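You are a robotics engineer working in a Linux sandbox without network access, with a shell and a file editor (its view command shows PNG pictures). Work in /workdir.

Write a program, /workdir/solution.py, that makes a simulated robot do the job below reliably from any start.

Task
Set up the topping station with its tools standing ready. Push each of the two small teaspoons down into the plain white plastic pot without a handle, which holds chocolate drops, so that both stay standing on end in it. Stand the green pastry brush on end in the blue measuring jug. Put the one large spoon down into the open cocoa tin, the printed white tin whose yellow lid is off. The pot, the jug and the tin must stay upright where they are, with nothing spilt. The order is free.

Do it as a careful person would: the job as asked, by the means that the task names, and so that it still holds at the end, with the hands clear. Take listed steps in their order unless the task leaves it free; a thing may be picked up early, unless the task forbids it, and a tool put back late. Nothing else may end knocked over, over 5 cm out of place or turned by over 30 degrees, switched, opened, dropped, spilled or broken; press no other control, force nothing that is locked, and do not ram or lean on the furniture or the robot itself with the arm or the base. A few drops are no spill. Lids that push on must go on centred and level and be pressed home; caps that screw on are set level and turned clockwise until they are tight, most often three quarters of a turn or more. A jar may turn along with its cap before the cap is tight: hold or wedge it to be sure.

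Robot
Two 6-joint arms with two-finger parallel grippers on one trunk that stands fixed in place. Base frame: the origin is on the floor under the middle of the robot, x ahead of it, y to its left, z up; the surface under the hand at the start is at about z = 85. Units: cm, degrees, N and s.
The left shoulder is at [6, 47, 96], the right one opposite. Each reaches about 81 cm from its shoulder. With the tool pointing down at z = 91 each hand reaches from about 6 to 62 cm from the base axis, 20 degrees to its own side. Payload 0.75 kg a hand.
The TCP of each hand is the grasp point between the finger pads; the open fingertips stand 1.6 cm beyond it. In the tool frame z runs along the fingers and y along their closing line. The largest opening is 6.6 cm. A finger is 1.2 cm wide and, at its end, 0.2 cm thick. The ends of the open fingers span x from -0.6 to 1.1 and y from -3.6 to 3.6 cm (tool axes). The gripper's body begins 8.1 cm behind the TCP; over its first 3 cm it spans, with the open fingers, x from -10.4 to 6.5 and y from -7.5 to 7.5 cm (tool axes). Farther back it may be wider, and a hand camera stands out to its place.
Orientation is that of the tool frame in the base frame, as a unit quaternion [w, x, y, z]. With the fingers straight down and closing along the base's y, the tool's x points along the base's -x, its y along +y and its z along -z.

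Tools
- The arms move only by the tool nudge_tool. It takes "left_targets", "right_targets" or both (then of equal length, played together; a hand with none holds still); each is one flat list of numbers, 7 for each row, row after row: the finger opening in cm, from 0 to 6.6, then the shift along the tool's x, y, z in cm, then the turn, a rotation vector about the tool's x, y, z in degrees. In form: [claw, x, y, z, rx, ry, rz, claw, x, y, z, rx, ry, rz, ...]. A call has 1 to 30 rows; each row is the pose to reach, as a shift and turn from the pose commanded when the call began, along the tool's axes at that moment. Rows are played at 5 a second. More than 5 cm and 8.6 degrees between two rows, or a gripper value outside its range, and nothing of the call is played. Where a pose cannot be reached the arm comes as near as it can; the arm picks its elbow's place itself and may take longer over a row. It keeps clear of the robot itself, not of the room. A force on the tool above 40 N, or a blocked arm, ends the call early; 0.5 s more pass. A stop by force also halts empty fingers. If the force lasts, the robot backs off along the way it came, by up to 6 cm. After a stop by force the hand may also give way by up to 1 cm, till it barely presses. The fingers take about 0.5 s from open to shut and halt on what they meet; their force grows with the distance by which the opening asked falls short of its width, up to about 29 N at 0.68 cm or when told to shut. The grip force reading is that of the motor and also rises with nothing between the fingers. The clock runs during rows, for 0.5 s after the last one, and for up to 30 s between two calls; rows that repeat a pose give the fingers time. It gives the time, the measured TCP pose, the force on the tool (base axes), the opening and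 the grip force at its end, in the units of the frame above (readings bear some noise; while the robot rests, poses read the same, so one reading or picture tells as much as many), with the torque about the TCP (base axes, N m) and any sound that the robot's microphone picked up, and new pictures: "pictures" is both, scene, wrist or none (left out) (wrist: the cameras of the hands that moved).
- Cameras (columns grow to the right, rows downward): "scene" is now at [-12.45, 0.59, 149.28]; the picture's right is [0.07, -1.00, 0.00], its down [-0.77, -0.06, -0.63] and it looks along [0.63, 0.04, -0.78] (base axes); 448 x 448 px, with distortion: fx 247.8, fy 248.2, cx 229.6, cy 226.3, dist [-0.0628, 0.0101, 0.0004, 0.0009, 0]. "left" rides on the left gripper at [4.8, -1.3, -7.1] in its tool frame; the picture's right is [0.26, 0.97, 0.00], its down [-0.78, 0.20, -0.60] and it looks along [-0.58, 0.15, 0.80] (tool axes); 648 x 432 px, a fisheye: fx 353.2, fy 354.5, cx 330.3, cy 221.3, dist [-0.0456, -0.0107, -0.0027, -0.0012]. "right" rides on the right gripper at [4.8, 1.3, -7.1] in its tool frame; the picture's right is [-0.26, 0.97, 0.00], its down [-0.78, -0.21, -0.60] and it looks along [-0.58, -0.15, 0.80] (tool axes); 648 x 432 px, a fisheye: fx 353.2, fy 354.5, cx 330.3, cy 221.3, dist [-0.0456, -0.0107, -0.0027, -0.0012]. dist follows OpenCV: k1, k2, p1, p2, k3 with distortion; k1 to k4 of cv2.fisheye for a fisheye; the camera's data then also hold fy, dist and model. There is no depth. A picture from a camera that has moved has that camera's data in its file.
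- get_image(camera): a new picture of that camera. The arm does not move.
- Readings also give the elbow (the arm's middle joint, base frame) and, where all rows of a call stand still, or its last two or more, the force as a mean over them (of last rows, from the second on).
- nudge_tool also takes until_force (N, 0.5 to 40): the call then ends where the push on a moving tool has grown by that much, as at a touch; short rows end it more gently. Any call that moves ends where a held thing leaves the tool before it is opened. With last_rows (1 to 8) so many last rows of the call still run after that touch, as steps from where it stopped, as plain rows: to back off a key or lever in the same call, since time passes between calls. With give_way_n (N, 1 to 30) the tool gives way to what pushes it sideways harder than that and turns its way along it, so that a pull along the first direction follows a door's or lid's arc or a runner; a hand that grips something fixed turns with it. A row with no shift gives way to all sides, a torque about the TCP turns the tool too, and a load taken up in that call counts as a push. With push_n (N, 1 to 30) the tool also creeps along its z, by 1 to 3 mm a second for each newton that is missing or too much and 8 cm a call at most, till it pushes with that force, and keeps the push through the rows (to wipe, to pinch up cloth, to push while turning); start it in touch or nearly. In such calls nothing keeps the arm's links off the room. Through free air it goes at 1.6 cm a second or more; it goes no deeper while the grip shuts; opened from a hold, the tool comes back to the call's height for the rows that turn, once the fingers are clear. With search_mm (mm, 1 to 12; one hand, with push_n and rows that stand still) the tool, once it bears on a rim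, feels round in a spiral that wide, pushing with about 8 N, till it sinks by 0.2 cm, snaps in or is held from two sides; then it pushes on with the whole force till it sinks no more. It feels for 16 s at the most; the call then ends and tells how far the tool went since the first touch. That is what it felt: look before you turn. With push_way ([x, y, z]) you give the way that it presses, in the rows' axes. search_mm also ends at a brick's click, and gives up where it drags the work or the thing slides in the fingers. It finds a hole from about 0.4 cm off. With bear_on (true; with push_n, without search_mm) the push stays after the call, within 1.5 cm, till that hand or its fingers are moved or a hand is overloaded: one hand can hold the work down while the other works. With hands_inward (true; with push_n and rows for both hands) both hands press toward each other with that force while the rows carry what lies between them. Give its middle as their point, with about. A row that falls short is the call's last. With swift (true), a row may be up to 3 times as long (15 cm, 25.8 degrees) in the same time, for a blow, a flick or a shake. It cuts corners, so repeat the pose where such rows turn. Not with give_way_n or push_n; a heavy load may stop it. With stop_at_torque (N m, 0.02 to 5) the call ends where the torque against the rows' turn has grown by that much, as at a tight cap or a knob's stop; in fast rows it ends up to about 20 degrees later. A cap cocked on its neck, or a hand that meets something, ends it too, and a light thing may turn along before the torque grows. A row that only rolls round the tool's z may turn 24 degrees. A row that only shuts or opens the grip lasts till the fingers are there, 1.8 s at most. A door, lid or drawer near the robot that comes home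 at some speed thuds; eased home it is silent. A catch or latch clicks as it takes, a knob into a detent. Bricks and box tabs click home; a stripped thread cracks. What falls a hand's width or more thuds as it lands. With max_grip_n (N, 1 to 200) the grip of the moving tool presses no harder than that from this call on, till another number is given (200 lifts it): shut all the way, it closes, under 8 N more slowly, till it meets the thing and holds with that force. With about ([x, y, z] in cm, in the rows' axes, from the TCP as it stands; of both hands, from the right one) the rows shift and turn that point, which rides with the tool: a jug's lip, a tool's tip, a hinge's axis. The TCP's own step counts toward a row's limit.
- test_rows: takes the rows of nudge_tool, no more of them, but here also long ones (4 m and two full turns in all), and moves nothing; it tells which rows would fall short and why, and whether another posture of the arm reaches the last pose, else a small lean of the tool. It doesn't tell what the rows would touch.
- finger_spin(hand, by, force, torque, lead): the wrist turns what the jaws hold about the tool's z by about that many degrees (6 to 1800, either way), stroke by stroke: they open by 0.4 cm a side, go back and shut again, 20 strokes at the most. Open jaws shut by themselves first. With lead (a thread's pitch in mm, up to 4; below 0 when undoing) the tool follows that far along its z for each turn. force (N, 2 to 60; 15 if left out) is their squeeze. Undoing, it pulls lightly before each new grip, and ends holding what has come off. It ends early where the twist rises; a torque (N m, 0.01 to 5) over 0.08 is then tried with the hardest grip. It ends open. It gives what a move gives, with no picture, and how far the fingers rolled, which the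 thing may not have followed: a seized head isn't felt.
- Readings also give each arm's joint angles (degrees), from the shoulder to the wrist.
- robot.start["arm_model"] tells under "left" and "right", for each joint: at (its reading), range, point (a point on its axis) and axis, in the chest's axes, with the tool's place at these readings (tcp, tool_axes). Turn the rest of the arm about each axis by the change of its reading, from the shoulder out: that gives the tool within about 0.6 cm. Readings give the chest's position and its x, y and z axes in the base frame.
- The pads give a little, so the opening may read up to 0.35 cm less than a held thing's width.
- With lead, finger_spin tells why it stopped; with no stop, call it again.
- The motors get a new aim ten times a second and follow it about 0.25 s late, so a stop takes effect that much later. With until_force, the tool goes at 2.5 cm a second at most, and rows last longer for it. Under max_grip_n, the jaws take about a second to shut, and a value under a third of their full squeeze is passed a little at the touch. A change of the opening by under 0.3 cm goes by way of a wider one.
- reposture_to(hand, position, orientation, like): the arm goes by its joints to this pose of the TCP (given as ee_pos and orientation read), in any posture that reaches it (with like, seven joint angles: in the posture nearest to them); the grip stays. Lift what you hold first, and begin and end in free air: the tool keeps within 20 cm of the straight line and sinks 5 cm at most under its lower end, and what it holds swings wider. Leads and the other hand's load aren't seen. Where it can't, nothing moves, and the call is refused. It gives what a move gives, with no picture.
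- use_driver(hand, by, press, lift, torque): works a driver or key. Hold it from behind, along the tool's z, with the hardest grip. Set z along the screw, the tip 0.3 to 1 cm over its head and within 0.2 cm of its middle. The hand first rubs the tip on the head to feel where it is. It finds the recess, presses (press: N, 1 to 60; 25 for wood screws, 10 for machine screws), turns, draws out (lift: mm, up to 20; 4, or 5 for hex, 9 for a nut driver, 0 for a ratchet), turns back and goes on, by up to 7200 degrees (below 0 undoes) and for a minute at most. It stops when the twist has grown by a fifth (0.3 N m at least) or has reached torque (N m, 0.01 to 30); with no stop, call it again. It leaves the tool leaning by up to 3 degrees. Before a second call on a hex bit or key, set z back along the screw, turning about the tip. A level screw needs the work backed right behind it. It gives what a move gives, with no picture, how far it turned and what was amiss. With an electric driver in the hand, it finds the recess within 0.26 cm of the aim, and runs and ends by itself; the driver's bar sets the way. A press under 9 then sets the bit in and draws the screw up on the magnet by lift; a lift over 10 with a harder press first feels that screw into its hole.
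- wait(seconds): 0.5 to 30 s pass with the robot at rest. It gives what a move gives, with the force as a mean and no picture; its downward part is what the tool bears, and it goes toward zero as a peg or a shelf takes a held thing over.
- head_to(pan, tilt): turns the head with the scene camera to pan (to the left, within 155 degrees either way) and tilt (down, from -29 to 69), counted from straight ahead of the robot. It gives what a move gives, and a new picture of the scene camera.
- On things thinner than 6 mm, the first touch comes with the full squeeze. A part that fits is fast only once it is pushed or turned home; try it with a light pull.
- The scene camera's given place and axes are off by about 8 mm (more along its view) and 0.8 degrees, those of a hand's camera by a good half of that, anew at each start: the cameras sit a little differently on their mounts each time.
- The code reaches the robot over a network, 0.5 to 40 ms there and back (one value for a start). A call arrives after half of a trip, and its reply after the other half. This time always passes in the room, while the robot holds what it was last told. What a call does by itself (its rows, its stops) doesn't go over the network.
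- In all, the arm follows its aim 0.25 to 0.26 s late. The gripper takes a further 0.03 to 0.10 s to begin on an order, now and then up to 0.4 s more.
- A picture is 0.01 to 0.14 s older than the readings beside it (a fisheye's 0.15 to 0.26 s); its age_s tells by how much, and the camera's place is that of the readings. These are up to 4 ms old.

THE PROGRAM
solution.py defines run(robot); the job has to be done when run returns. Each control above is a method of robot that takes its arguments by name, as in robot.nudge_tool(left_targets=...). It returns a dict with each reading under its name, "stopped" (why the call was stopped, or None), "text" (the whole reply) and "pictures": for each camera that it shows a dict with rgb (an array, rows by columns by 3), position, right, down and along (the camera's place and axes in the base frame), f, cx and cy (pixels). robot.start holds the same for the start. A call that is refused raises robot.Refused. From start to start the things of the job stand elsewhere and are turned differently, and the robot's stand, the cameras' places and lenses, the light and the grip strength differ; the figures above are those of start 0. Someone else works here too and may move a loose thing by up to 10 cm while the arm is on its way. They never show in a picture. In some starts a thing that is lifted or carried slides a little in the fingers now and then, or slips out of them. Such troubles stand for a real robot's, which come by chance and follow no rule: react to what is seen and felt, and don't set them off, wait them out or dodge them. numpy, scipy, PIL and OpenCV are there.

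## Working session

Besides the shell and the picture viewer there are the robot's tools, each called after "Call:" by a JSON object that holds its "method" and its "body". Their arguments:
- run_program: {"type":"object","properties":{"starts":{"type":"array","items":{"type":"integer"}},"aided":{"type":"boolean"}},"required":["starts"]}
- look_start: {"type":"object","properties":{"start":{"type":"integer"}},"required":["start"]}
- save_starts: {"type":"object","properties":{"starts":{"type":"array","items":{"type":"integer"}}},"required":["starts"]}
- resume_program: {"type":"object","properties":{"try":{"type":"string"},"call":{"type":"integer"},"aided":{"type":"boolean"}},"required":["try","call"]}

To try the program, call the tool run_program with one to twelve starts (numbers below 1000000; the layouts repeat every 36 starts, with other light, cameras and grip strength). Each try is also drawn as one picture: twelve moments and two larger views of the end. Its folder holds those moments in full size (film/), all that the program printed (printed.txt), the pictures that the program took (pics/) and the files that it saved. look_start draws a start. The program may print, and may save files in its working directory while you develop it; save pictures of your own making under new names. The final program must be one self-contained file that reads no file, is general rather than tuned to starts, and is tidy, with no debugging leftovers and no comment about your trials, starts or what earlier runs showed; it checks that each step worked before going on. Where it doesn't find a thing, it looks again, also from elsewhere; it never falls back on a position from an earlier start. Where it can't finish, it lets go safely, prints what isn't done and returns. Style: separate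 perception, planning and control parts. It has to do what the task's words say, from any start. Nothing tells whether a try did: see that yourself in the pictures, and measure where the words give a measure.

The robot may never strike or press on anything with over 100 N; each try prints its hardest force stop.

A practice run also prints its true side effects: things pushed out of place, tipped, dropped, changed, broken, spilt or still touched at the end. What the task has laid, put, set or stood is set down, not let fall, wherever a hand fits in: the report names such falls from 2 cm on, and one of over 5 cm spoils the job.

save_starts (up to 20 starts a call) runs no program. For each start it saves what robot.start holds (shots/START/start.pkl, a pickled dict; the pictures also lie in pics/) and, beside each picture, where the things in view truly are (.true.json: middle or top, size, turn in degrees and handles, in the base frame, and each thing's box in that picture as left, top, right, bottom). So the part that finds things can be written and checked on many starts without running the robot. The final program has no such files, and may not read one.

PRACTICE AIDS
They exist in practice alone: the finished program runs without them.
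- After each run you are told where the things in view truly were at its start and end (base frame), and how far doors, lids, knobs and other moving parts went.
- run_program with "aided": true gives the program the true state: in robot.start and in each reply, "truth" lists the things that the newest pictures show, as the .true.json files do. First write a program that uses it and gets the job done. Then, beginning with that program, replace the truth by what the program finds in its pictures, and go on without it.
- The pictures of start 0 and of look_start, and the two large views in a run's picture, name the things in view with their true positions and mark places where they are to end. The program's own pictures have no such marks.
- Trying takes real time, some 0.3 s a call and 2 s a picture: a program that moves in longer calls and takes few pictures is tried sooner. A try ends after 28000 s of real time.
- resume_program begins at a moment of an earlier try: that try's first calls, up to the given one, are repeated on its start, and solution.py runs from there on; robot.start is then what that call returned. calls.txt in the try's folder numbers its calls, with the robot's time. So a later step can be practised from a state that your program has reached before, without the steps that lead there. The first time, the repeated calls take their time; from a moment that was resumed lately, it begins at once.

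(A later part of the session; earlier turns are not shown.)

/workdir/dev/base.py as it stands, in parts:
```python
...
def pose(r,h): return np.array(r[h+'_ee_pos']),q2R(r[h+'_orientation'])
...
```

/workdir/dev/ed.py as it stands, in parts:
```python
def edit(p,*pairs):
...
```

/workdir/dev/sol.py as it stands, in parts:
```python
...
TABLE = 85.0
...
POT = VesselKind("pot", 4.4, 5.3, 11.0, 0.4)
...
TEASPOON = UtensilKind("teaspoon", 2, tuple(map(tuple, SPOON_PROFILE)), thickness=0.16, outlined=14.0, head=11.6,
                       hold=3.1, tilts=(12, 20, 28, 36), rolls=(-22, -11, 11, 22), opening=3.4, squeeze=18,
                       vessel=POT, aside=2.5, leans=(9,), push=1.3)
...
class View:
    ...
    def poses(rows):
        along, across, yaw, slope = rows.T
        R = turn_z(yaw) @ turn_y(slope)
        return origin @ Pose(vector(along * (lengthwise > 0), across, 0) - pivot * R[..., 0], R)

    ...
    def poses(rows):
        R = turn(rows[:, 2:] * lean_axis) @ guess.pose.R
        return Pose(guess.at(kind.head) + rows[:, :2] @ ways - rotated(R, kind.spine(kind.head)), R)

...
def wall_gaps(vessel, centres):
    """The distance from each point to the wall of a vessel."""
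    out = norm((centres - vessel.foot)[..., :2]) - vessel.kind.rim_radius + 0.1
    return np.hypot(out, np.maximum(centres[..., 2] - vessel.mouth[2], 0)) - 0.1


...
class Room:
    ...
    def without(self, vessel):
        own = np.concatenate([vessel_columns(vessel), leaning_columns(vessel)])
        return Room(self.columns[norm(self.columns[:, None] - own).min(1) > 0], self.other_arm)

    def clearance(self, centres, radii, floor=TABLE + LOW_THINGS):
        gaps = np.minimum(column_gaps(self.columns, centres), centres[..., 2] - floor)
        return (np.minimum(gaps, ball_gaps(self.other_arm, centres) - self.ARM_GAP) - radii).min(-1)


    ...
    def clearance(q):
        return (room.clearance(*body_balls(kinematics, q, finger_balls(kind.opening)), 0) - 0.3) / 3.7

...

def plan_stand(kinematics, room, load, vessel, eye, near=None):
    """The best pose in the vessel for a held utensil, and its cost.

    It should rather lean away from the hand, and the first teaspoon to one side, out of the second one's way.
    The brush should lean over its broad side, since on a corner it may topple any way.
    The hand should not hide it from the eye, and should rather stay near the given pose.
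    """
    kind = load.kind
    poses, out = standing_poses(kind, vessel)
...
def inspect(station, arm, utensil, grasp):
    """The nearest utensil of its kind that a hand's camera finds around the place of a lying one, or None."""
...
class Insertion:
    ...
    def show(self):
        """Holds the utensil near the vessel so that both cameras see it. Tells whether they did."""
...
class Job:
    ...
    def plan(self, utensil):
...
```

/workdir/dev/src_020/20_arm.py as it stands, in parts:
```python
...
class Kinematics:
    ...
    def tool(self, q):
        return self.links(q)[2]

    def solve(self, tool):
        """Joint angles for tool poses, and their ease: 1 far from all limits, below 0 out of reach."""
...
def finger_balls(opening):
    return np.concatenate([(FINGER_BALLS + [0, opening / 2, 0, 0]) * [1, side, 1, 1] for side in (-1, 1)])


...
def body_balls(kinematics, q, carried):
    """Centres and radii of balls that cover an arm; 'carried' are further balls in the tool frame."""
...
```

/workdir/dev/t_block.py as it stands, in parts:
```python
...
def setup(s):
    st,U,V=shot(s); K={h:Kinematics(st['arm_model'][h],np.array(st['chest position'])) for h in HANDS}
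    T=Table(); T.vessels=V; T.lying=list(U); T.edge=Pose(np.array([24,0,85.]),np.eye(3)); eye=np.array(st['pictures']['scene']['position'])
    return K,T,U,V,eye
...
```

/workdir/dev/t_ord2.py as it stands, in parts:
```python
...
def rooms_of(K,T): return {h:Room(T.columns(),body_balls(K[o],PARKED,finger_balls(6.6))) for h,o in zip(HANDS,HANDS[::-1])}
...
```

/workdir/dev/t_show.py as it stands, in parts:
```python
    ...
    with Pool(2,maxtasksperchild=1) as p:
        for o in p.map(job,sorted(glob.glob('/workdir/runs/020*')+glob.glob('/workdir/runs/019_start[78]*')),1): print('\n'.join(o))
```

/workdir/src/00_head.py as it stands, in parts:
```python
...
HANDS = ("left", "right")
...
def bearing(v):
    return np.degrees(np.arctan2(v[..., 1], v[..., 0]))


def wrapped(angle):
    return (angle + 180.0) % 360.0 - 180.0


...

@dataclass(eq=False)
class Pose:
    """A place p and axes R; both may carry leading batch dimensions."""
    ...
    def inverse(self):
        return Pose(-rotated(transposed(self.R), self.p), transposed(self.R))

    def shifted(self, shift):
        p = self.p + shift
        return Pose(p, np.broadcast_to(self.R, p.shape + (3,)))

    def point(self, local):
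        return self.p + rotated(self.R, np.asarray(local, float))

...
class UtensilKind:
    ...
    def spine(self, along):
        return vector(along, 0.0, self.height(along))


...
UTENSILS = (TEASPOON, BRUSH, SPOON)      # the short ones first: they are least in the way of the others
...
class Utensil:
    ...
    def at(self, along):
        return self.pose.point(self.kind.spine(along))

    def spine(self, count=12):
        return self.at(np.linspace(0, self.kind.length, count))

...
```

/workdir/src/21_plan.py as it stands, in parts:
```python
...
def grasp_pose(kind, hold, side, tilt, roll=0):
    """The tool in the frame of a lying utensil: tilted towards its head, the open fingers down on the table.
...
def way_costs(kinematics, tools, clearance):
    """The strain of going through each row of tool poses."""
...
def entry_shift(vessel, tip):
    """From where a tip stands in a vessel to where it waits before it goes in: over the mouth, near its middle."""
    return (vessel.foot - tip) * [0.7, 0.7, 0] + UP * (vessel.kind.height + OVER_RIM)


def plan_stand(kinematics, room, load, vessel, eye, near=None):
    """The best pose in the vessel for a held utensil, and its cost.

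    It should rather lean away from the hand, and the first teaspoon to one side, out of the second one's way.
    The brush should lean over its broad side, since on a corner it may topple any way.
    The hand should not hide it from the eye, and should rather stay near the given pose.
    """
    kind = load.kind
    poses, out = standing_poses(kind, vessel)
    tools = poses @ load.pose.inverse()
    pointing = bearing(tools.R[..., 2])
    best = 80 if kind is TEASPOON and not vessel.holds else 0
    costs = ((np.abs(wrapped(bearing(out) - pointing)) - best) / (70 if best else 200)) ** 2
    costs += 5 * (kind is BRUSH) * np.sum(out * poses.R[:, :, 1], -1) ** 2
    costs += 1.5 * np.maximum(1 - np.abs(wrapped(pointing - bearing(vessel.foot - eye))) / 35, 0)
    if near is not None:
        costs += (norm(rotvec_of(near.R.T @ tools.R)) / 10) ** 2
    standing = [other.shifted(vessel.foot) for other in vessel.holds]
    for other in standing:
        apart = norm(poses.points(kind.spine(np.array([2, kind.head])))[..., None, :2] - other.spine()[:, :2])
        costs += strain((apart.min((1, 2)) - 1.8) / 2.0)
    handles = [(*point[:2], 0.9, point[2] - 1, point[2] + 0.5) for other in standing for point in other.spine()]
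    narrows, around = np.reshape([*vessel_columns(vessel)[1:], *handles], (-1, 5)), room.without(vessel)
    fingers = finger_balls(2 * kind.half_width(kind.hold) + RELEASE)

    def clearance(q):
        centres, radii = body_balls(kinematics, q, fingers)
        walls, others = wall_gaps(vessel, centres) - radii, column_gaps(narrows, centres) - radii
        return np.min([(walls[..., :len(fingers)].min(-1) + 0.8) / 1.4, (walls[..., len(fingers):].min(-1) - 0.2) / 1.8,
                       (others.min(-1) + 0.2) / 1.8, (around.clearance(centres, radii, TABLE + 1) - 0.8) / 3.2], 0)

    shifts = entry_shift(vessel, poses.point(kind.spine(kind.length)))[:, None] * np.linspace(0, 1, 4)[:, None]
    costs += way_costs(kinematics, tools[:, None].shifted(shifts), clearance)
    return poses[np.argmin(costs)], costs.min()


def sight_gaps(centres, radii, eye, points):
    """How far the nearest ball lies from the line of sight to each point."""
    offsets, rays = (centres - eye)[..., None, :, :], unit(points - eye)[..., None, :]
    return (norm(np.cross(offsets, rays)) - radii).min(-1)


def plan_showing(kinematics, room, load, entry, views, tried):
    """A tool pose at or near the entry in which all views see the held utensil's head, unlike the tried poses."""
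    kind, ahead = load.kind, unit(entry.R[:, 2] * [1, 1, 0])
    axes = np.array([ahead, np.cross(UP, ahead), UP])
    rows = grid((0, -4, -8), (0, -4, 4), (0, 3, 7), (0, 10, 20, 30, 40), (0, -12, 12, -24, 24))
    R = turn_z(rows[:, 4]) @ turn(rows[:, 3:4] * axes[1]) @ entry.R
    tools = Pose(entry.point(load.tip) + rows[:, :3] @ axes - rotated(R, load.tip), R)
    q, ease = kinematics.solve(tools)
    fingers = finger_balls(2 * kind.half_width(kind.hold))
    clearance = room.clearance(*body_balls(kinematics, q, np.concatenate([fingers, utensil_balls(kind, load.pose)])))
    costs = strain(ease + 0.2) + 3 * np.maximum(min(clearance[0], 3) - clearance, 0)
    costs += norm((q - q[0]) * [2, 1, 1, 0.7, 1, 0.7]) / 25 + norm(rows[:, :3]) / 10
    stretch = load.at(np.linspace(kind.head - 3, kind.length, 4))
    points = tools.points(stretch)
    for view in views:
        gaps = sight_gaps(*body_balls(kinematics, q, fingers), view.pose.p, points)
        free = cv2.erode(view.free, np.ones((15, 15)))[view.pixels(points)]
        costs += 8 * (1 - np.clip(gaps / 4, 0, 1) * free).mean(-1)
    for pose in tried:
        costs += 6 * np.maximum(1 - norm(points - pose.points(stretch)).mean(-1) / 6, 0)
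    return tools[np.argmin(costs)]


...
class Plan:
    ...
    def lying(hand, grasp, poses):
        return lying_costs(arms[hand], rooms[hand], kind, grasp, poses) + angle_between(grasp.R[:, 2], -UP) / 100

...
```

```bash
cd /workdir/dev; sed -i "s#sorted(glob.glob('/workdir/runs/020\*')+glob.glob('/workdir/runs/019_start\[78\]\*'))#[d[:-8] for d in sorted(glob.glob('/workdir/runs/020*/log.pkl')+glob.glob('/workdir/runs/019_start[78]*/log.pkl'))]#" t_show.py; OMP_NUM_THREADS=1 timeout 550 python3 t_show.py 2>&1 | cut -c1-200 | head -120
```

```text
start73:111 spo far0.54 gap4.8/9.0 0.2s | d[0. 0. 0.] r0 z0 g4.8 e1.0 | d[2. 5. 3.] r12 z12 g4.9 e1.0 | d[-5.  2.  3.] r0 z0 g4.9 e1.0
start73:114 spo far0.59 gap6.6/11.0 0.2s | d[0. 0. 0.] r0 z0 g6.6 e0.9 | d[2. 5. 3.] r12 z12 g6.6 e1.0 | d[-5.  2.  3.] r12 z-12 g6.8 e1.0
start73:170 tea far0.12 gap-1.2/1.5 0.2s | d[-2. -5.  3.] r26 z24 g3.3 e1.0 | d[0. 0. 7.] r24 z24 g3.0 e0.8 | d[ 0.  0. -0.] r24 z24 g2.7 e1.0
start73:272 tea far0.26 gap-0.0/2.3 0.2s | d[-7. -6.  3.] r23 z12 g3.4 e0.7 | d[-4. -1.  0.] r16 z12 g1.3 e1.0 | d[ 1. -4.  0.] r16 z12 g1.7 e0.6
start78:87 spo far0.56 gap5.1/9.7 0.2s | d[0. 0. 0.] r10 z0 g4.6 e1.0 | d[5. 3. 0.] r16 z12 g5.0 e1.0 | d[2. 8. 3.] r23 z12 g4.7 e0.9
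start78:181 tea far0.03 gap-1.2/1.3 0.3s | d[-6. -6.  0.] r23 z12 g1.2 e0.6 | d[-6. -6.  7.] r26 z24 g2.1 e0.8 | d[ 1. -4.  3.] r24 z24 g2.0 e0.8
start78:240 tea far0.00 gap-1.0/-0.6 0.2s | d[-5.  7.  7.] r26 z-24 g2.7 e0.8 | d[-5.  7.  0.] r31 z-24 g1.8 e0.6 | d[0. 0. 0.] r0 z0 g-1.0 e0.3
start80:100 spo far0.33 gap5.6/10.5 0.3s | d[0. 0. 0.] r0 z0 g5.6 e1.0 | d[0.70129727 5.61321496 3.        ] r12 z12 g5.6 e1.0 | d[-3.15725611 -2.45595884  7.        ] r0 z0 g5.8 e1.0
start80:156 tea far0.08 gap-0.8/1.6 0.3s | d[-8.58485473 -2.51003371  0.        ] r23 z-12 g1.6 e0.5 | d[-3.22299117  4.6489061   3.        ] r10 z0 g0.9 e0.8 | d[0. 0. 0.] r26 z-24 g1.3 e0.4
start80:213 tea far0.17 gap0.0/2.5 0.2s | d[-7.86377572  1.4700447   0.        ] r10 z-0 g1.6 e0.6 | d[-3.19686551  4.66691021  0.        ] r10 z-0 g1.9 e0.2 | d[-3.19686551  4.66691021  7.        ] r
start80:349 tea far0.08 gap-2.0/0.2 0.2s | d[-8.53581734  2.6720446   3.        ] r31 z-24 g2.6 e0.7 | d[-6.38345627e-01  3.94873586e+00 -1.42108547e-14] r26 z-24 g2.1 e0.8 | d[-3.94873586e+00 -6.3834
start82:88 spo far0.40 gap3.9/6.2 0.2s | d[0. 0. 0.] r0 z0 g3.9 e1.0 | d[0.65689241 5.61858455 3.        ] r0 z0 g4.3 e1.0 | d[0. 0. 7.] r0 z0 g4.3 e1.0
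start82:92 spo far0.43 gap1.9/4.2 0.2s | d[0. 0. 0.] r12 z-12 g2.6 e1.0 | d[0.69209076 5.61435752 3.        ] r0 z0 g2.4 e1.0 | d[0. 0. 7.] r12 z-12 g3.0 e1.0
start82:178 tea far0.02 gap-0.8/1.3 0.2s | d[-5.98908047 -6.64311035  3.        ] r23 z12 g2.5 e0.6 | d[-7.44850852 -2.91885609  7.        ] r26 z24 g2.5 e0.9 | d[ 1.45942805 -3.72425426  7.        ] 
start84:130 spo far0.50 gap4.8/7.7 0.2s | d[0. 0. 0.] r0 z0 g4.8 e1.0 | d[0.72093428 5.61072667 3.        ] r0 z0 g5.3 e1.0 | d[0. 0. 7.] r0 z0 g5.2 e0.7
start84:234 tea far0.41 gap2.9/5.5 0.2s | d[0. 0. 0.] r0 z0 g2.9 e0.6 | d[-5.35216497 -1.83148304  3.        ] r12 z12 g3.2 e0.9 | d[ 1.83148304 -5.35216497  3.        ] r0 z0 g3.3 e0.5
start84:288 tea far0.36 gap2.5/3.8 0.2s | d[-2.0983835   3.40540551  3.        ] r0 z0 g2.7 e0.8 | d[-0.79136148  8.90919452  0.        ] r10 z-0 g3.0 e0.6 | d[-7.6021725   4.71242753  0.        ] r16
start88:114 spo far0.37 gap5.2/10.0 0.2s | d[0. 0. 0.] r0 z0 g5.2 e1.0 | d[2.88606656 4.86524612 3.        ] r12 z12 g5.4 e1.0 | d[-1.97917956  7.75131268  0.        ] r10 z0 g5.1 e1.0
start88:171 tea far0.36 gap3.2/6.5 0.2s | d[0. 0. 0.] r0 z0 g3.2 e0.7 | d[ 2.0512397  -5.27185126  3.        ] r0 z0 g3.5 e0.6 | d[-5.27185126 -2.0512397   3.        ] r12 z12 g3.5 e1.0
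start88:176 tea far0.37 gap2.6/4.7 0.2s | d[0. 0. 0.] r0 z0 g2.6 e0.6 | d[ 1.31619372 -5.50160287  3.        ] r0 z0 g3.0 e0.8 | d[-5.50160287 -1.31619372  3.        ] r12 z12 g3.0 e1.0
start88:274 tea far0.39 gap3.2/5.9 0.2s | d[0. 0. 0.] r0 z0 g3.2 e0.6 | d[ 0.96400207 -5.57410979  3.        ] r0 z0 g4.0 e0.7 | d[-5.57410979 -0.96400207  3.        ] r12 z12 g4.1 e0.9
start17:91 spo far0.52 gap5.0/9.3 0.2s | d[0. 0. 0.] r0 z0 g5.0 e1.0 | d[2.84849271 4.88733969 3.        ] r12 z12 g5.1 e1.0 | d[-4.88733969  2.84849271  3.        ] r0 z0 g5.1 e1.0
start17:94 spo far0.48 gap5.1/9.1 0.2s | d[0. 0. 0.] r0 z0 g5.1 e0.9 | d[2.88535628 4.86566739 3.        ] r12 z12 g5.2 e1.0 | d[-4.86566739  2.88535628  3.        ] r10 z0 g5.2 e0.8
start17:150 tea far0.11 gap-0.8/2.2 0.2s | d[-7.28322847 -5.19178033  0.        ] r20 z0 g2.8 e0.7 | d[-7.28322847 -5.19178033  7.        ] r10 z0 g1.4 e0.8 | d[-3.95164746 -0.62006644  0.        ] r1
start17:217 tea far0.49 gap1.9/4.7 0.2s | d[-7.69087545 -2.20237025  0.        ] r10 z0 g3.6 e0.9 | d[0. 0. 0.] r0 z0 g1.9 e0.4 | d[-2.7442526  -4.94662285  7.        ] r0 z0 g2.8 e0.5
start19:100 spo far0.62 gap5.0/7.9 0.2s | d[0. 0. 0.] r0 z0 g5.0 e0.8 | d[ 1.46933995 -5.46269532  3.        ] r0 z0 g5.4 e0.7 | d[-3.99335537 -6.93203527  0.        ] r10 z0 g5.4 e1.0
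start19:105 spo far0.50 gap5.2/7.4 0.2s | d[0. 0. 0.] r0 z0 g5.2 e0.8 | d[ 1.29902213 -5.50568265  3.        ] r0 z0 g6.2 e0.8 | d[-4.20666052 -6.80470479  0.        ] r10 z-0 g5.6 e1.0
start19:240 tea far0.00 gap-2.5/0.3 0.2s | d[-5.55374293  1.07514626  0.        ] r20 z0 g3.2 e1.0 | d[0.00000000e+00 3.55271368e-15 1.42108547e-14] r23 z12 g2.5 e0.6 | d[-4.47859667e+00  6.62888919e+
start19:310 tea far0.00 gap-0.9/1.0 0.2s | d[-5.63183278 -0.53146921  0.        ] r23 z-12 g3.2 e0.6 | d[-6.16330199e+00  5.10036357e+00  1.42108547e-14] r38 z23 g3.1 e0.5 | d[0. 0. 0.] r31 z24 g1.8 e
start19:318 tea far0.00 gap-1.5/0.6 0.2s | d[-6.14443648  5.12307528  0.        ] r38 z23 g2.1 e0.5 | d[0. 0. 0.] r31 z24 g0.8 e0.7 | d[0. 0. 7.] r26 z24 g-0.2 e0.6
start19:421 tea far0.07 gap0.4/0.7 0.2s | d[-5.54496538 -1.11953517  0.        ] r38 z23 g3.8 e0.5 | d[-8.87721565  1.09317994  7.        ] r31 z24 g2.3 e0.6 | d[-6.66450054  4.42543021  0.        ] r
start20:88 spo far0.49 gap4.7/7.6 0.2s | d[0. 0. 0.] r0 z0 g4.7 e1.0 | d[2.21019432 5.20721049 3.        ] r12 z12 g4.3 e1.0 | d[-5.20721049  2.21019432  3.        ] r0 z0 g4.7 e1.0
start20:91 spo far0.47 gap4.1/6.9 0.2s | d[0. 0. 0.] r0 z0 g4.1 e1.0 | d[2.1681171  5.22487016 3.        ] r0 z0 g4.6 e1.0 | d[-5.22487016  2.1681171   3.        ] r0 z0 g4.2 e1.0
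start20:145 tea far0.43 gap3.1/5.3 0.2s | d[0. 0. 0.] r0 z0 g3.1 e0.6 | d[ 0.29285706 -5.64926851  3.        ] r0 z0 g3.4 e0.6 | d[-5.64926851 -0.29285706  3.        ] r12 z12 g3.4 e1.0
start20:210 tea far0.31 gap0.6/2.5 0.2s | d[-7.49638414 -4.87895735  0.        ] r23 z12 g4.0 e0.5 | d[-8.40099637  3.0697329   0.        ] r16 z12 g2.0 e0.9 | d[-3.97434513 -0.45230611  0.        ] r
start20:213 tea far0.35 gap0.9/3.3 0.2s | d[-3.53720269 -4.41454382  0.        ] r10 z0 g2.6 e0.6 | d[-8.39041707  3.09853213  0.        ] r16 z12 g1.9 e0.8 | d[0. 0. 0.] r0 z0 g0.9 e0.5
start25:128 spo far0.57 gap5.1/10.0 0.2s | d[0. 0. 0.] r0 z0 g5.1 e1.0 | d[2.04296047 5.27506517 3.        ] r12 z12 g5.2 e1.0 | d[-5.27506517  2.04296047  3.        ] r10 z-0 g5.1 e1.0
start25:128 spo far0.42 gap4.8/8.9 0.2s | d[0. 0. 0.] r0 z0 g4.8 e1.0 | d[2.04296047 5.27506517 3.        ] r12 z12 g4.9 e1.0 | d[-5.27506517  2.04296047  3.        ] r0 z0 g4.9 e1.0
start25:131 spo far0.56 gap5.2/10.1 0.2s | d[0. 0. 0.] r0 z0 g5.2 e1.0 | d[1.87022179 5.33875177 3.        ] r12 z12 g5.3 e1.0 | d[-3.46852998  7.20897356  0.        ] r10 z-0 g5.2 e1.0
start25:131 spo far0.40 gap4.9/9.0 0.2s | d[0. 0. 0.] r0 z0 g4.9 e1.0 | d[1.87022179 5.33875177 3.        ] r12 z12 g5.0 e1.0 | d[-3.46852998  7.20897356  0.        ] r10 z-0 g4.9 e1.0
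start25:134 spo far0.59 gap6.0/10.9 0.2s | d[0. 0. 0.] r0 z0 g6.0 e1.0 | d[1.50201327 5.45380199 3.        ] r12 z12 g6.3 e1.0 | d[-3.95178872  6.95581526  0.        ] r10 z0 g6.1 e1.0
start25:134 spo far0.57 gap5.7/9.9 0.2s | d[0. 0. 0.] r0 z0 g5.7 e1.0 | d[1.50201327 5.45380199 3.        ] r12 z12 g6.1 e1.0 | d[-3.95178872  6.95581526  0.        ] r10 z0 g5.8 e1.0
start25:194 tea far0.17 gap4.2/8.9 0.2s | d[0. 0. 0.] r12 z12 g4.0 e0.9 | d[1.56804747 5.43518419 3.        ] r12 z12 g4.3 e0.6 | d[-3.86713672  7.00323165  0.        ] r10 z-0 g4.4 e0.6
start26:93 spo far0.42 gap2.9/4.4 0.2s | d[0. 0. 0.] r0 z0 g2.9 e1.0 | d[0.69463609 5.61404317 3.        ] r0 z0 g3.4 e1.0 | d[-5.61404317  0.69463609  3.        ] r12 z-12 g3.9 e1.0
start26:96 spo far0.34 gap4.0/6.2 0.2s | d[0. 0. 0.] r0 z0 g4.0 e0.8 | d[0.66552765 5.61756824 3.        ] r0 z0 g4.8 e1.0 | d[-5.61756824  0.66552765  3.        ] r0 z0 g4.1 e0.8
start26:152 tea far0.48 gap3.1/5.5 0.2s | d[0. 0. 0.] r0 z0 g3.1 e0.7 | d[-0.47671136 -5.63673188  3.        ] r0 z0 g3.8 e0.7 | d[-5.63673188  0.47671136  3.        ] r12 z12 g3.8 e1.0
start26:203 tea far0.44 gap2.0/5.1 0.2s | d[0. 0. 0.] r0 z0 g2.0 e0.5 | d[-8.75367445  1.83662287  0.        ] r10 z0 g3.6 e0.9 | d[-3.86879435 -1.01608574  7.        ] r0 z0 g2.7 e0.5
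start26:207 tea far0.41 gap1.6/3.8 0.2s | d[-3.46031067 -4.47506984  0.        ] r10 z-0 g3.5 e0.7 | d[-7.93538051 -1.01475917  3.        ] r10 z-0 g3.5 e0.9 | d[0. 0. 0.] r0 z0 g1.6 e0.7
start29:122 spo far0.17 gap3.6/5.7 0.2s | d[0. 0. 0.] r0 z0 g3.6 e0.8 | d[0.68513935 5.61521006 3.        ] r0 z0 g4.1 e0.9 | d[-5.61521006  0.68513935  3.        ] r12 z-12 g4.5 e1.0
start29:265 tea far0.05 gap-0.1/3.4 0.2s | d[-3.64747593 -1.6419255   3.        ] r24 z24 g2.8 e1.0 | d[-5.65302635 -6.93132694  0.        ] r26 z24 g3.1 e1.0 | d[ 1.6419255  -3.64747593  0.        ] 
start29:326 tea far-0.00 gap-0.6/1.7 0.2s | d[-3.88135676e+00 -9.66990018e-01  1.42108547e-14] r23 z12 g2.1 e0.9 | d[-6.7957235 -5.8153368  0.       ] r32 z12 g3.2 e0.8 | d[-8.72970354e+00  1.94737672
```

```bash
cd /workdir/dev; cat t_ord2.py; ls ../shots | tr '\n' ' '
```

```text
from t_block import *
def rooms_of(K,T): return {h:Room(T.columns(),body_balls(K[o],PARKED,finger_balls(6.6))) for h,o in zip(HANDS,HANDS[::-1])}
def stand(K,T,k,eye):
    R=rooms_of(K,T); r=[plan_stand(K[h],R[h],Utensil(k,grasp_pose(k,k.hold,sd,t).inverse()),T.vessels[k.vessel],eye) for h in HANDS for sd in (1,-1) for t in k.tilts]
    return min(r,key=lambda x:x[1])
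def one(s):
    K,T,U,V,eye=setup(s); out=f'{s:2d}'
    for order in ((BRUSH,SPOON,TEASPOON,TEASPOON),(TEASPOON,TEASPOON,BRUSH,SPOON)):
        for v in V.values(): v.holds=()
        T.lying=list(U); out+=' ||'
        for k in order:
            us=[u for u in T.lying if u.kind is k]
            if not us: out+='   ?'; continue
            u=us[0]; p=plan(K,T,u,eye); T.lying.remove(u)
            pose,c=stand(K,T,k,eye); V[k.vessel].holds+=(Utensil(k,pose).shifted(-V[k.vessel].foot),)
            out+=f' {k.name[0]} {show(p)}({c:4.1f})'
    return out
if __name__=='__main__':
    with Pool(2) as p:
        for o in p.imap(one,list(map(int,sys.argv[1:])) or range(36)): print(o,flush=True)
0 1 10 11 12 13 14 15 16 17 18 19 2 20 21 22 23 24 25 26 27 28 29 3 30 31 32 33 34 35 4 5 6 7 8 9 
```

```bash
cd /workdir; cat > dev/x.py <<'EOF'
import sys; sys.path.insert(0,'/workdir/dev')
from ed import edit
s=open('/workdir/src/21_plan.py').read()
i=s.index('def sight_gaps('); j=s.index('def plan_showing(')
block=s[i:j]; open('/workdir/src/21_plan.py','w').write(s[:i]+s[j:])
edit('src/20_arm.py',("@dataclass\nclass Room:",block+"@dataclass\nclass Room:"))
edit('src/21_plan.py',
("    costs += 1.5 * np.maximum(1 - np.abs(wrapped(pointing - bearing(vessel.foot - eye))) / 35, 0)\n",""),
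("    pointing = bearing(tools.R[..., 2])\n",""),
("wrapped(bearing(out) - pointing)","wrapped(bearing(out) - bearing(tools.R[..., 2]))"),
("""    shifts = entry_shift(vessel, poses.point(kind.spine(kind.length)))[:, None] * np.linspace(0, 1, 4)[:, None]
    costs += way_costs(kinematics, tools[:, None].shifted(shifts), clearance)
""","""    shifts = entry_shift(vessel, poses.point(kind.spine(kind.length)))
    costs += way_costs(kinematics, tools[:, None].shifted(shifts[:, None] * np.linspace(0, 1, 4)[:, None]), clearance)
    entries = tools.shifted(shifts)
    gaps = sight_gaps(*body_balls(kinematics, kinematics.solve(entries)[0], fingers), eye, entries.points(load.front()))
    costs += 2.5 * (1 - np.clip(gaps / 3, 0, 1)).mean(-1)
"""),
("""    stretch = load.at(np.linspace(kind.head - 3, kind.length, 4))
    points = tools.points(stretch)
""","""    points = tools.points(load.front())
"""),
("pose.points(stretch)","pose.points(load.front())"),
)
edit('src/00_head.py',("    def shifted(self, shift):\n        return replace(self, pose=self.pose.shifted(shift))",'''    def front(self):
        """Points along its head and neck."""
        return self.at(np.linspace(self.kind.head - 3, self.kind.length, 4))

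    def shifted(self, shift):
        return replace(self, pose=self.pose.shifted(shift))'''))
EOF
python3 dev/x.py; dev/build.sh; awk 'length>120{print FILENAME": "FNR}' src/*.py
cat > dev/t_vis.py <<'EOF'
from t_ord2 import *
def one(s):
    K,T,U,V,eye=setup(s); out=f'{s:2d}'
    T.lying=list(U)
    for k in UTENSILS[:1]+UTENSILS:
        us=[u for u in T.lying if u.kind is k]
        if not us: out+='   ?'; continue
        u=us[0]; t=time.time(); p=plan(K,T,u,eye); t=time.time()-t; T.lying.remove(u); R=rooms_of(K,T)
        if p is None: out+=' NONE'; continue
        gs=[(p.hand,p.grasp)] if not p.relay else [(h,grasp_pose(k,k.hold,sd,t)) for h in HANDS for sd in (1,-1) for t in k.tilts]
        (pose,c),h,g=min(((plan_stand(K[h],R[h],Utensil(k,g.inverse()),T.vessels[k.vessel],eye),h,g) for h,g in gs),key=lambda x:x[0][1])
        load=Utensil(k,g.inverse()); tool=pose@g; e=tool.shifted(entry_shift(V[k.vessel],tool.point(load.tip))); q,ease=K[h].solve(e)
        gap=sight_gaps(*body_balls(K[h],q,finger_balls(.8)),eye,e.points(load.front())).min()
        V[k.vessel].holds+=(Utensil(k,pose).shifted(-V[k.vessel].foot),)
        out+=f' | {k.name[0]} {show(p)}({c:3.1f} g{gap:4.1f} e{ease:.1f})'
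    return out+f' {t:.1f}s'
if __name__=='__main__':
    with Pool(2) as p:
        for o in p.imap(one,list(map(int,sys.argv[1:])) or range(36)): print(o,flush=True)
EOF
cd dev; OMP_NUM_THREADS=1 timeout 570 python3 t_vis.py
```

```text
 0 | t r  4.5  (4.2 g 1.3 e0.6) | t r  4.5  (4.2 g-0.7 e0.8) | b r  0.1  (0.0 g 9.0 e1.0) | s l  0.1  (0.0 g 4.8 e1.0) 1.4s
 1 | t l  7.0R (2.1 g 3.2 e0.7) | t r  2.2  (1.9 g 1.4 e0.6) | b r  0.1  (0.0 g 7.6 e1.0) | s l  0.1  (0.0 g 4.7 e1.0) 1.1s
 2 | t l  9.6R (3.5 g 3.4 e0.9) | t r  8.2R (3.3 g 3.0 e0.8) | b r  0.4  (0.2 g 6.8 e0.9) | s l  0.2  (0.0 g 5.2 e1.0) 1.2s
 3 | t r  8.4R (3.9 g 3.1 e0.6) | t r 13.2R (8.8 g-1.7 e0.5) | b r  2.5  (0.8 g 6.1 e1.0) | s l  0.3  (0.0 g 4.5 e1.0) 1.5s
 4 | t l  9.0R (2.5 g 3.2 e0.9) | t l  3.4  (3.1 g 0.6 e0.8) | b r  3.7  (0.8 g 7.2 e1.0) | s l  0.1  (0.0 g 5.0 e1.0) 1.0s
 5 | t l  6.5  (3.4 g 3.0 e0.9) | t l  5.4  (5.1 g 3.3 e0.8) | b r  1.5  (0.8 g 5.7 e1.0) | s l  0.1  (0.0 g 3.5 e1.0) 0.9s
 6 | t r 10.2R (5.7 g 2.5 e0.2) | t l 10.7  (10.5 g-1.6 e0.0) | b r  0.1  (0.0 g 7.4 e1.0) | s l  0.1  (0.0 g 4.7 e1.0) 1.4s
 7 | t r  1.4  (1.1 g 3.4 e1.0) | t r  4.2  (4.0 g 3.3 e1.0) | b r  0.9  (0.8 g 6.1 e1.0) | s l  1.9  (1.3 g 3.9 e1.0) 0.8s
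 8 | t l  4.7  (3.3 g 2.9 e1.0) | t l  4.0  (3.8 g 2.6 e0.5) | b r  1.0  (0.9 g 6.3 e0.8) | s l  0.1  (0.0 g 5.4 e1.0) 1.0s
 9 | t r  4.8  (4.6 g 2.4 e0.6) | t l  4.5  (4.1 g 1.8 e0.5) | b r  0.9  (0.8 g 6.6 e1.0) | s l  0.1  (0.0 g 4.9 e1.0) 0.7s
10 | t r  8.4R (3.7 g 2.9 e0.8) | t r  5.7  (5.4 g 0.8 e0.4) | b r  1.0  (0.8 g 7.3 e1.0) | s l  1.8  (1.3 g 4.7 e1.0) 0.9s
11 | t l  1.4  (1.1 g 3.4 e1.0) | t l  3.1  (2.1 g 2.3 e1.0) | b l  5.2R (0.8 g 6.2 e1.0) | s l  0.4  (0.0 g 5.4 e1.0) 0.9s
12 | t r  7.7R (2.9 g 2.5 e0.5) | t l  6.5  (6.2 g-0.7 e0.8) | b r  0.9  (0.8 g 5.6 e1.0) | s l  4.2R (0.0 g 4.5 e1.0) 2.6s
13 | t r  5.7R (1.0 g 3.8 e1.0) | t r  1.2  (0.9 g 2.5 e1.0) | b r  0.9  (0.8 g 4.0 e1.0) | s r  4.0  (3.7 g-0.1 e0.6) 0.7s
14 | t l  2.5  (1.8 g 3.2 e0.8) | t l  3.7  (2.4 g 1.4 e0.7) | b r  0.8  (0.7 g 7.5 e1.0) | s l  4.2R (0.0 g 5.3 e1.0) 2.5s
15 | t r  8.9R (3.3 g 3.0 e1.0) | t r  6.9  (4.5 g 3.7 e1.0) | b r  1.0  (0.8 g 6.9 e1.0) | s l  0.1  (0.0 g 4.5 e1.0) 0.8s
16 | t r  3.9  (3.6 g 3.7 e0.8) | t r  9.2R (4.1 g 2.7 e0.8) | b r  0.9  (0.8 g 5.1 e1.0) | s l  0.1  (0.0 g 5.0 e1.0) 1.2s
17 | t r  3.6  (3.3 g 2.9 e1.0) | t r  3.8  (3.5 g 4.1 e0.7) | b r  0.1  (0.0 g 8.9 e1.0) | s l  0.1  (0.0 g 4.4 e1.0) 1.1s
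18 | t l  4.6  (2.4 g 3.2 e0.6) | t l  3.0  (2.7 g 1.4 e0.4) | b r  0.1  (0.0 g 8.8 e1.0) | s l  0.3  (0.0 g 5.3 e1.0) 1.1s
19 | t r  1.5  (1.1 g 2.8 e1.0) | t r  5.4R (1.0 g 2.2 e1.0) | b r  0.1  (0.0 g 9.3 e1.0) | s r  1.2  (0.9 g 4.3 e0.7) 1.0s
20 | t r  4.6  (3.3 g 2.9 e1.0) | t r  3.8  (3.6 g 2.6 e0.6) | b r  0.1  (0.0 g 8.9 e1.0) | s l  0.2  (0.0 g 4.6 e1.0) 1.1s
21 | t r  2.1  (1.7 g 3.5 e0.9) | t r  5.6R (1.2 g 1.8 e1.0) | b r  0.2  (0.0 g 8.8 e1.0) | s l  0.1  (0.0 g 5.0 e1.0) 1.3s
22 | t r  6.0R (1.0 g 3.1 e1.0) | t r  6.3R (1.6 g 3.5 e1.0) | b r  4.5R (0.0 g 8.6 e1.0) | s l  0.2  (0.0 g 4.4 e1.0) 0.9s
23 | t r  7.3R (2.0 g 2.3 e0.6) | t l  6.4R (2.1 g 3.5 e0.7) | b r  0.6  (0.3 g 4.1 e1.0) | s l  0.1  (0.0 g 4.8 e1.0) 0.9s
24 | t r  1.5  (1.1 g 3.6 e1.0) | t r  5.2R (0.8 g 3.3 e0.8) | b r  0.8  (0.6 g 7.1 e0.6) | s l  0.2  (0.0 g 4.7 e1.0) 1.0s
25 | t l  5.4  (3.6 g 3.9 e1.0) | t l  4.3  (4.1 g 3.0 e0.4) | b r  0.9  (0.8 g 6.5 e1.0) | s l  0.1  (0.0 g 4.9 e1.0) 1.4s
26 | t r  2.7  (2.4 g 2.6 e0.7) | t r  3.5  (3.2 g 3.3 e1.0) | b r  0.3  (0.2 g 6.8 e1.0) | s l  2.4  (2.2 g 4.0 e0.9) 0.5s
27 | t l  2.4  (2.1 g 3.3 e0.7) | t l  2.3  (2.1 g 1.6 e0.5) | b r  0.1  (0.0 g 7.8 e1.0) | s l  0.2  (0.0 g 5.1 e1.0) 0.8s
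28 | t r  9.5R (5.2 g 0.4 e0.5) | t l 10.9R (6.0 g-0.7 e0.7) | b r  0.9  (0.8 g 6.3 e1.0) | s l  4.2R (0.0 g 4.9 e1.0) 2.6s
29 | t r  3.6  (3.3 g 2.4 e0.4) | t r  4.5  (3.7 g 1.7 e0.4) | b r  0.8  (0.8 g 5.6 e1.0) | s l  2.4  (2.2 g 3.6 e0.9) 0.5s
30 | t r  3.9  (3.6 g 3.7 e0.8) | t l  9.3R (4.2 g 2.7 e0.7) | b r  1.2  (0.8 g 4.9 e1.0) | s l  0.2  (0.0 g 4.4 e1.0) 0.9s
31 | t r  9.1R (1.6 g 3.5 e0.9) | t r  3.6  (2.8 g 1.2 e0.9) | b r  0.1  (0.0 g 7.8 e1.0) | s l  0.1  (0.0 g 4.8 e1.0) 1.4s
32 | t r  2.6  (2.4 g 3.1 e0.6) | t r  3.0  (2.7 g 1.6 e0.7) | b r  0.3  (0.1 g 8.2 e0.8) | s l  0.1  (0.0 g 4.8 e1.0) 1.3s
33 | t r  7.0R (2.6 g 3.4 e0.5) | t r  2.9  (2.6 g 2.3 e0.3) | b r  0.1  (0.0 g 7.7 e1.0) | s l  0.2  (0.1 g 4.6 e0.9) 1.2s
34 | t l  3.9  (3.6 g 3.6 e1.0) | t l  8.3  (6.1 g-0.9 e0.9) | b r  0.9  (0.8 g 5.7 e1.0) | s l  0.2  (0.0 g 3.3 e1.0) 0.9s
35 | t r  3.0  (2.8 g 3.0 e0.5) | t l  4.2  (3.9 g 4.3 e1.0) | b r  0.7  (0.6 g 7.0 e0.6) | s l  0.1  (0.0 g 5.0 e1.0) 1.7s
```

```bash
cd /workdir/dev; cat > t_vis2.py <<'EOF'
from t_ord2 import *
import sol,inspect
src=inspect.getsource(sol.plan_stand)
def variant(w):
    ns=sol.__dict__; exec(src.replace('2.5 * (1 - np.clip(gaps',f'{w} * (1 - np.clip(gaps').replace('def plan_stand','def ps_'),ns); return ns['ps_']
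def one(s):
    K,T,U,V,eye=setup(s); out=f'{s:2d}'; k=TEASPOON
    for w in (0,1.2,2.5):
      f=variant(w); V[POT].holds=(); out+=' ||'
      for _ in range(2):
        R=rooms_of(K,T)
        gs=[(h,grasp_pose(k,k.hold,sd,t)) for h in HANDS for sd in (1,-1) for t in k.tilts]
        (pose,c),h,g=min(((f(K[h],R[h],Utensil(k,g.inverse()),T.vessels[k.vessel],eye),h,g) for h,g in gs),key=lambda x:x[0][1])
        load=Utensil(k,g.inverse()); tool=pose@g; e=tool.shifted(entry_shift(V[k.vessel],tool.point(load.tip))); q,ease=K[h].solve(e)
        gap=sight_gaps(*body_balls(K[h],q,finger_balls(.8)),eye,e.points(load.front())).min()
        q0,e0=K[h].solve(tool); fg=finger_balls(2.1); c_,r_=body_balls(K[h],q0,fg); wl=wall_gaps(V[POT],c_)-r_
        ar=R[h].without(V[POT]).clearance(c_,r_,TABLE+1)
        V[k.vessel].holds+=(Utensil(k,pose).shifted(-V[k.vessel].foot),)
        out+=f' {h[0]}{np.degrees(np.arcsin(g.R[0,2])):.0f} g{gap:4.1f} e{min(ease,e0):.1f} f{wl[:len(fg)].min():4.1f} b{wl[len(fg):].min():3.1f} a{ar:3.1f};'
    return out
if __name__=='__main__':
    with Pool(2) as p:
        for o in p.imap(one,list(map(int,sys.argv[1:])) or range(36)): print(o,flush=True)
EOF
OMP_NUM_THREADS=1 timeout 570 python3 t_vis2.py 0 2 3 5 6 8 9 10 12 15 17 20 25 28 29 34
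```

```text
 0 || r28 g-0.7 e0.8 f-0.4 b6.0 a2.3; r28 g-1.2 e0.8 f-0.4 b6.0 a2.9; || r28 g 1.3 e0.6 f-0.4 b3.8 a2.1; r36 g-0.7 e0.8 f-0.1 b8.1 a3.6; || r28 g 1.3 e0.6 f-0.4 b3.8 a2.1; r36 g-0.7 e0.8 f-0.1 b8.1 a3.6;
 2 || l28 g-0.6 e1.0 f-0.4 b6.0 a2.9; r28 g-1.7 e0.6 f-0.1 b7.2 a5.4; || l20 g 2.7 e0.6 f-0.3 b1.7 a5.1; l36 g 3.7 e0.8 f-0.1 b7.5 a2.4; || l36 g 3.4 e0.9 f-0.3 b6.9 a3.5; r20 g 3.0 e0.8 f-0.3 b6.7 a4.0;
 3 || r28 g-0.1 e0.8 f-0.4 b6.0 a2.9; r28 g-1.0 e0.9 f-0.3 b6.6 a5.7; || r28 g-0.1 e0.8 f-0.4 b6.0 a2.9; r28 g-1.0 e0.9 f-0.3 b6.6 a5.7; || r36 g 3.1 e0.6 f-0.3 b6.9 a2.0; r20 g-1.7 e0.5 f-0.4 b5.0 a4.8;
 5 || l28 g 2.8 e0.8 f-0.4 b6.0 a2.9; l28 g-0.4 e0.8 f-0.4 b6.0 a2.9; || l28 g 3.0 e0.8 f-0.4 b5.4 a4.0; l28 g 1.3 e0.4 f-0.4 b3.8 a5.0; || l28 g 3.0 e0.8 f-0.4 b5.4 a4.0; l36 g 3.4 e0.6 f-0.1 b8.1 a2.6;
 6 || r28 g-0.8 e0.8 f-0.1 b7.2 a5.4; r28 g 2.3 e0.1 f-0.4 b3.8 a1.9; || r20 g-0.9 e0.7 f-0.4 b5.0 a3.9; r28 g-1.0 e0.5 f-0.3 b6.6 a5.7; || r36 g 2.5 e0.2 f-0.4 b6.4 a2.7; r28 g-0.2 e0.5 f-0.4 b6.0 a2.9;
 8 || l28 g 2.9 e1.0 f-0.4 b6.0 a2.5; l28 g 1.0 e0.7 f-0.4 b3.8 a3.5; || l28 g 3.1 e1.0 f-0.4 b5.4 a3.4; l20 g 2.6 e0.5 f-0.3 b1.7 a2.6; || l28 g 3.1 e1.0 f-0.4 b5.4 a3.4; l20 g 2.6 e0.5 f-0.3 b1.7 a2.6;
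 9 || l20 g 2.8 e0.7 f-0.3 b1.7 a3.5; l36 g-0.6 e0.9 f-0.1 b8.1 a3.9; || l20 g 2.8 e0.7 f-0.3 b1.7 a3.5; l36 g-0.3 e0.9 f-0.1 b7.5 a6.9; || l20 g 2.8 e0.7 f-0.3 b1.7 a3.5; l36 g 3.5 e0.9 f-0.3 b6.9 a1.9;
10 || r28 g-1.0 e1.0 f-0.3 b6.6 a5.7; l28 g-1.0 e0.6 f-0.1 b7.2 a2.7; || r28 g 2.9 e0.7 f-0.4 b5.4 a1.8; r28 g 0.8 e0.4 f-0.4 b3.8 a2.0; || r28 g 2.9 e0.7 f-0.4 b5.4 a1.8; r28 g 0.8 e0.4 f-0.4 b3.8 a2.0;
12 || r28 g 0.6 e0.6 f-0.2 b3.4 a5.5; r36 g-0.7 e1.0 f-0.1 b8.1 a3.9; || r28 g 2.5 e0.5 f-0.2 b1.9 a7.7; r36 g 3.6 e1.0 f-0.1 b8.1 a3.5; || r28 g 2.5 e0.5 f-0.2 b1.9 a7.7; r36 g 3.6 e1.0 f-0.1 b8.1 a3.5;
15 || r28 g 3.0 e1.0 f-0.4 b5.4 a5.4; r28 g 1.0 e0.7 f-0.4 b3.8 a7.0; || r28 g 3.0 e1.0 f-0.4 b5.4 a5.4; r20 g 2.8 e0.5 f-0.3 b1.7 a2.9; || r28 g 3.0 e1.0 f-0.4 b5.4 a5.4; r20 g 2.8 e0.5 f-0.3 b1.7 a2.9;
17 || r28 g 2.9 e1.0 f-0.4 b6.0 a2.9; r28 g 4.1 e0.7 f-0.4 b6.0 a2.2; || r28 g 3.1 e1.0 f-0.4 b5.4 a4.6; r28 g 4.1 e0.7 f-0.4 b6.0 a2.2; || r28 g 3.1 e1.0 f-0.4 b5.4 a4.6; r28 g 4.1 e0.7 f-0.4 b6.0 a2.2;
20 || r20 g 0.7 e0.7 f-0.3 b1.7 a5.7; r36 g-0.4 e1.0 f-0.1 b8.1 a3.9; || r20 g 3.0 e0.7 f-0.3 b1.7 a4.8; r36 g 3.5 e1.0 f-0.3 b7.6 a2.5; || r20 g 3.0 e0.7 f-0.3 b1.7 a4.8; r36 g 3.5 e1.0 f-0.3 b7.6 a2.5;
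25 || l20 g 3.9 e1.0 f-0.4 b5.0 a2.7; l20 g 3.0 e0.4 f-0.3 b1.7 a2.3; || l20 g 3.9 e1.0 f-0.4 b5.0 a2.7; l20 g 3.0 e0.4 f-0.3 b1.7 a2.3; || l20 g 3.9 e1.0 f-0.4 b5.0 a2.7; l20 g 3.0 e0.4 f-0.3 b1.7 a2.3;
28 || l28 g-0.2 e0.7 f-0.3 b6.6 a2.3; l20 g-0.8 e0.7 f-0.4 b5.0 a4.5; || l28 g 0.0 e0.6 f-0.4 b6.0 a1.8; l28 g-0.7 e0.7 f-0.3 b6.6 a4.0; || l28 g 0.4 e0.5 f-0.4 b5.4 a2.1; l28 g-0.7 e0.7 f-0.3 b6.6 a4.0;
29 || r20 g 0.8 e0.7 f-0.3 b1.7 a2.7; r36 g-0.2 e1.0 f-0.1 b7.5 a6.9; || r28 g 2.4 e0.4 f-0.2 b3.4 a2.9; r36 g-0.2 e1.0 f-0.1 b7.5 a6.9; || r28 g 2.4 e0.4 f-0.2 b3.4 a2.9; r28 g 1.7 e0.4 f-0.2 b3.4 a2.7;
34 || l28 g 0.1 e0.8 f-0.4 b6.0 a2.9; l28 g-0.5 e0.9 f-0.3 b6.6 a5.7; || l28 g 3.1 e1.0 f-0.3 b6.6 a4.8; l28 g 2.8 e0.3 f-0.4 b3.8 a1.8; || l28 g 3.6 e1.0 f-0.1 b7.2 a2.7; l28 g-1.0 e0.6 f-0.4 b6.0 a2.9;
```

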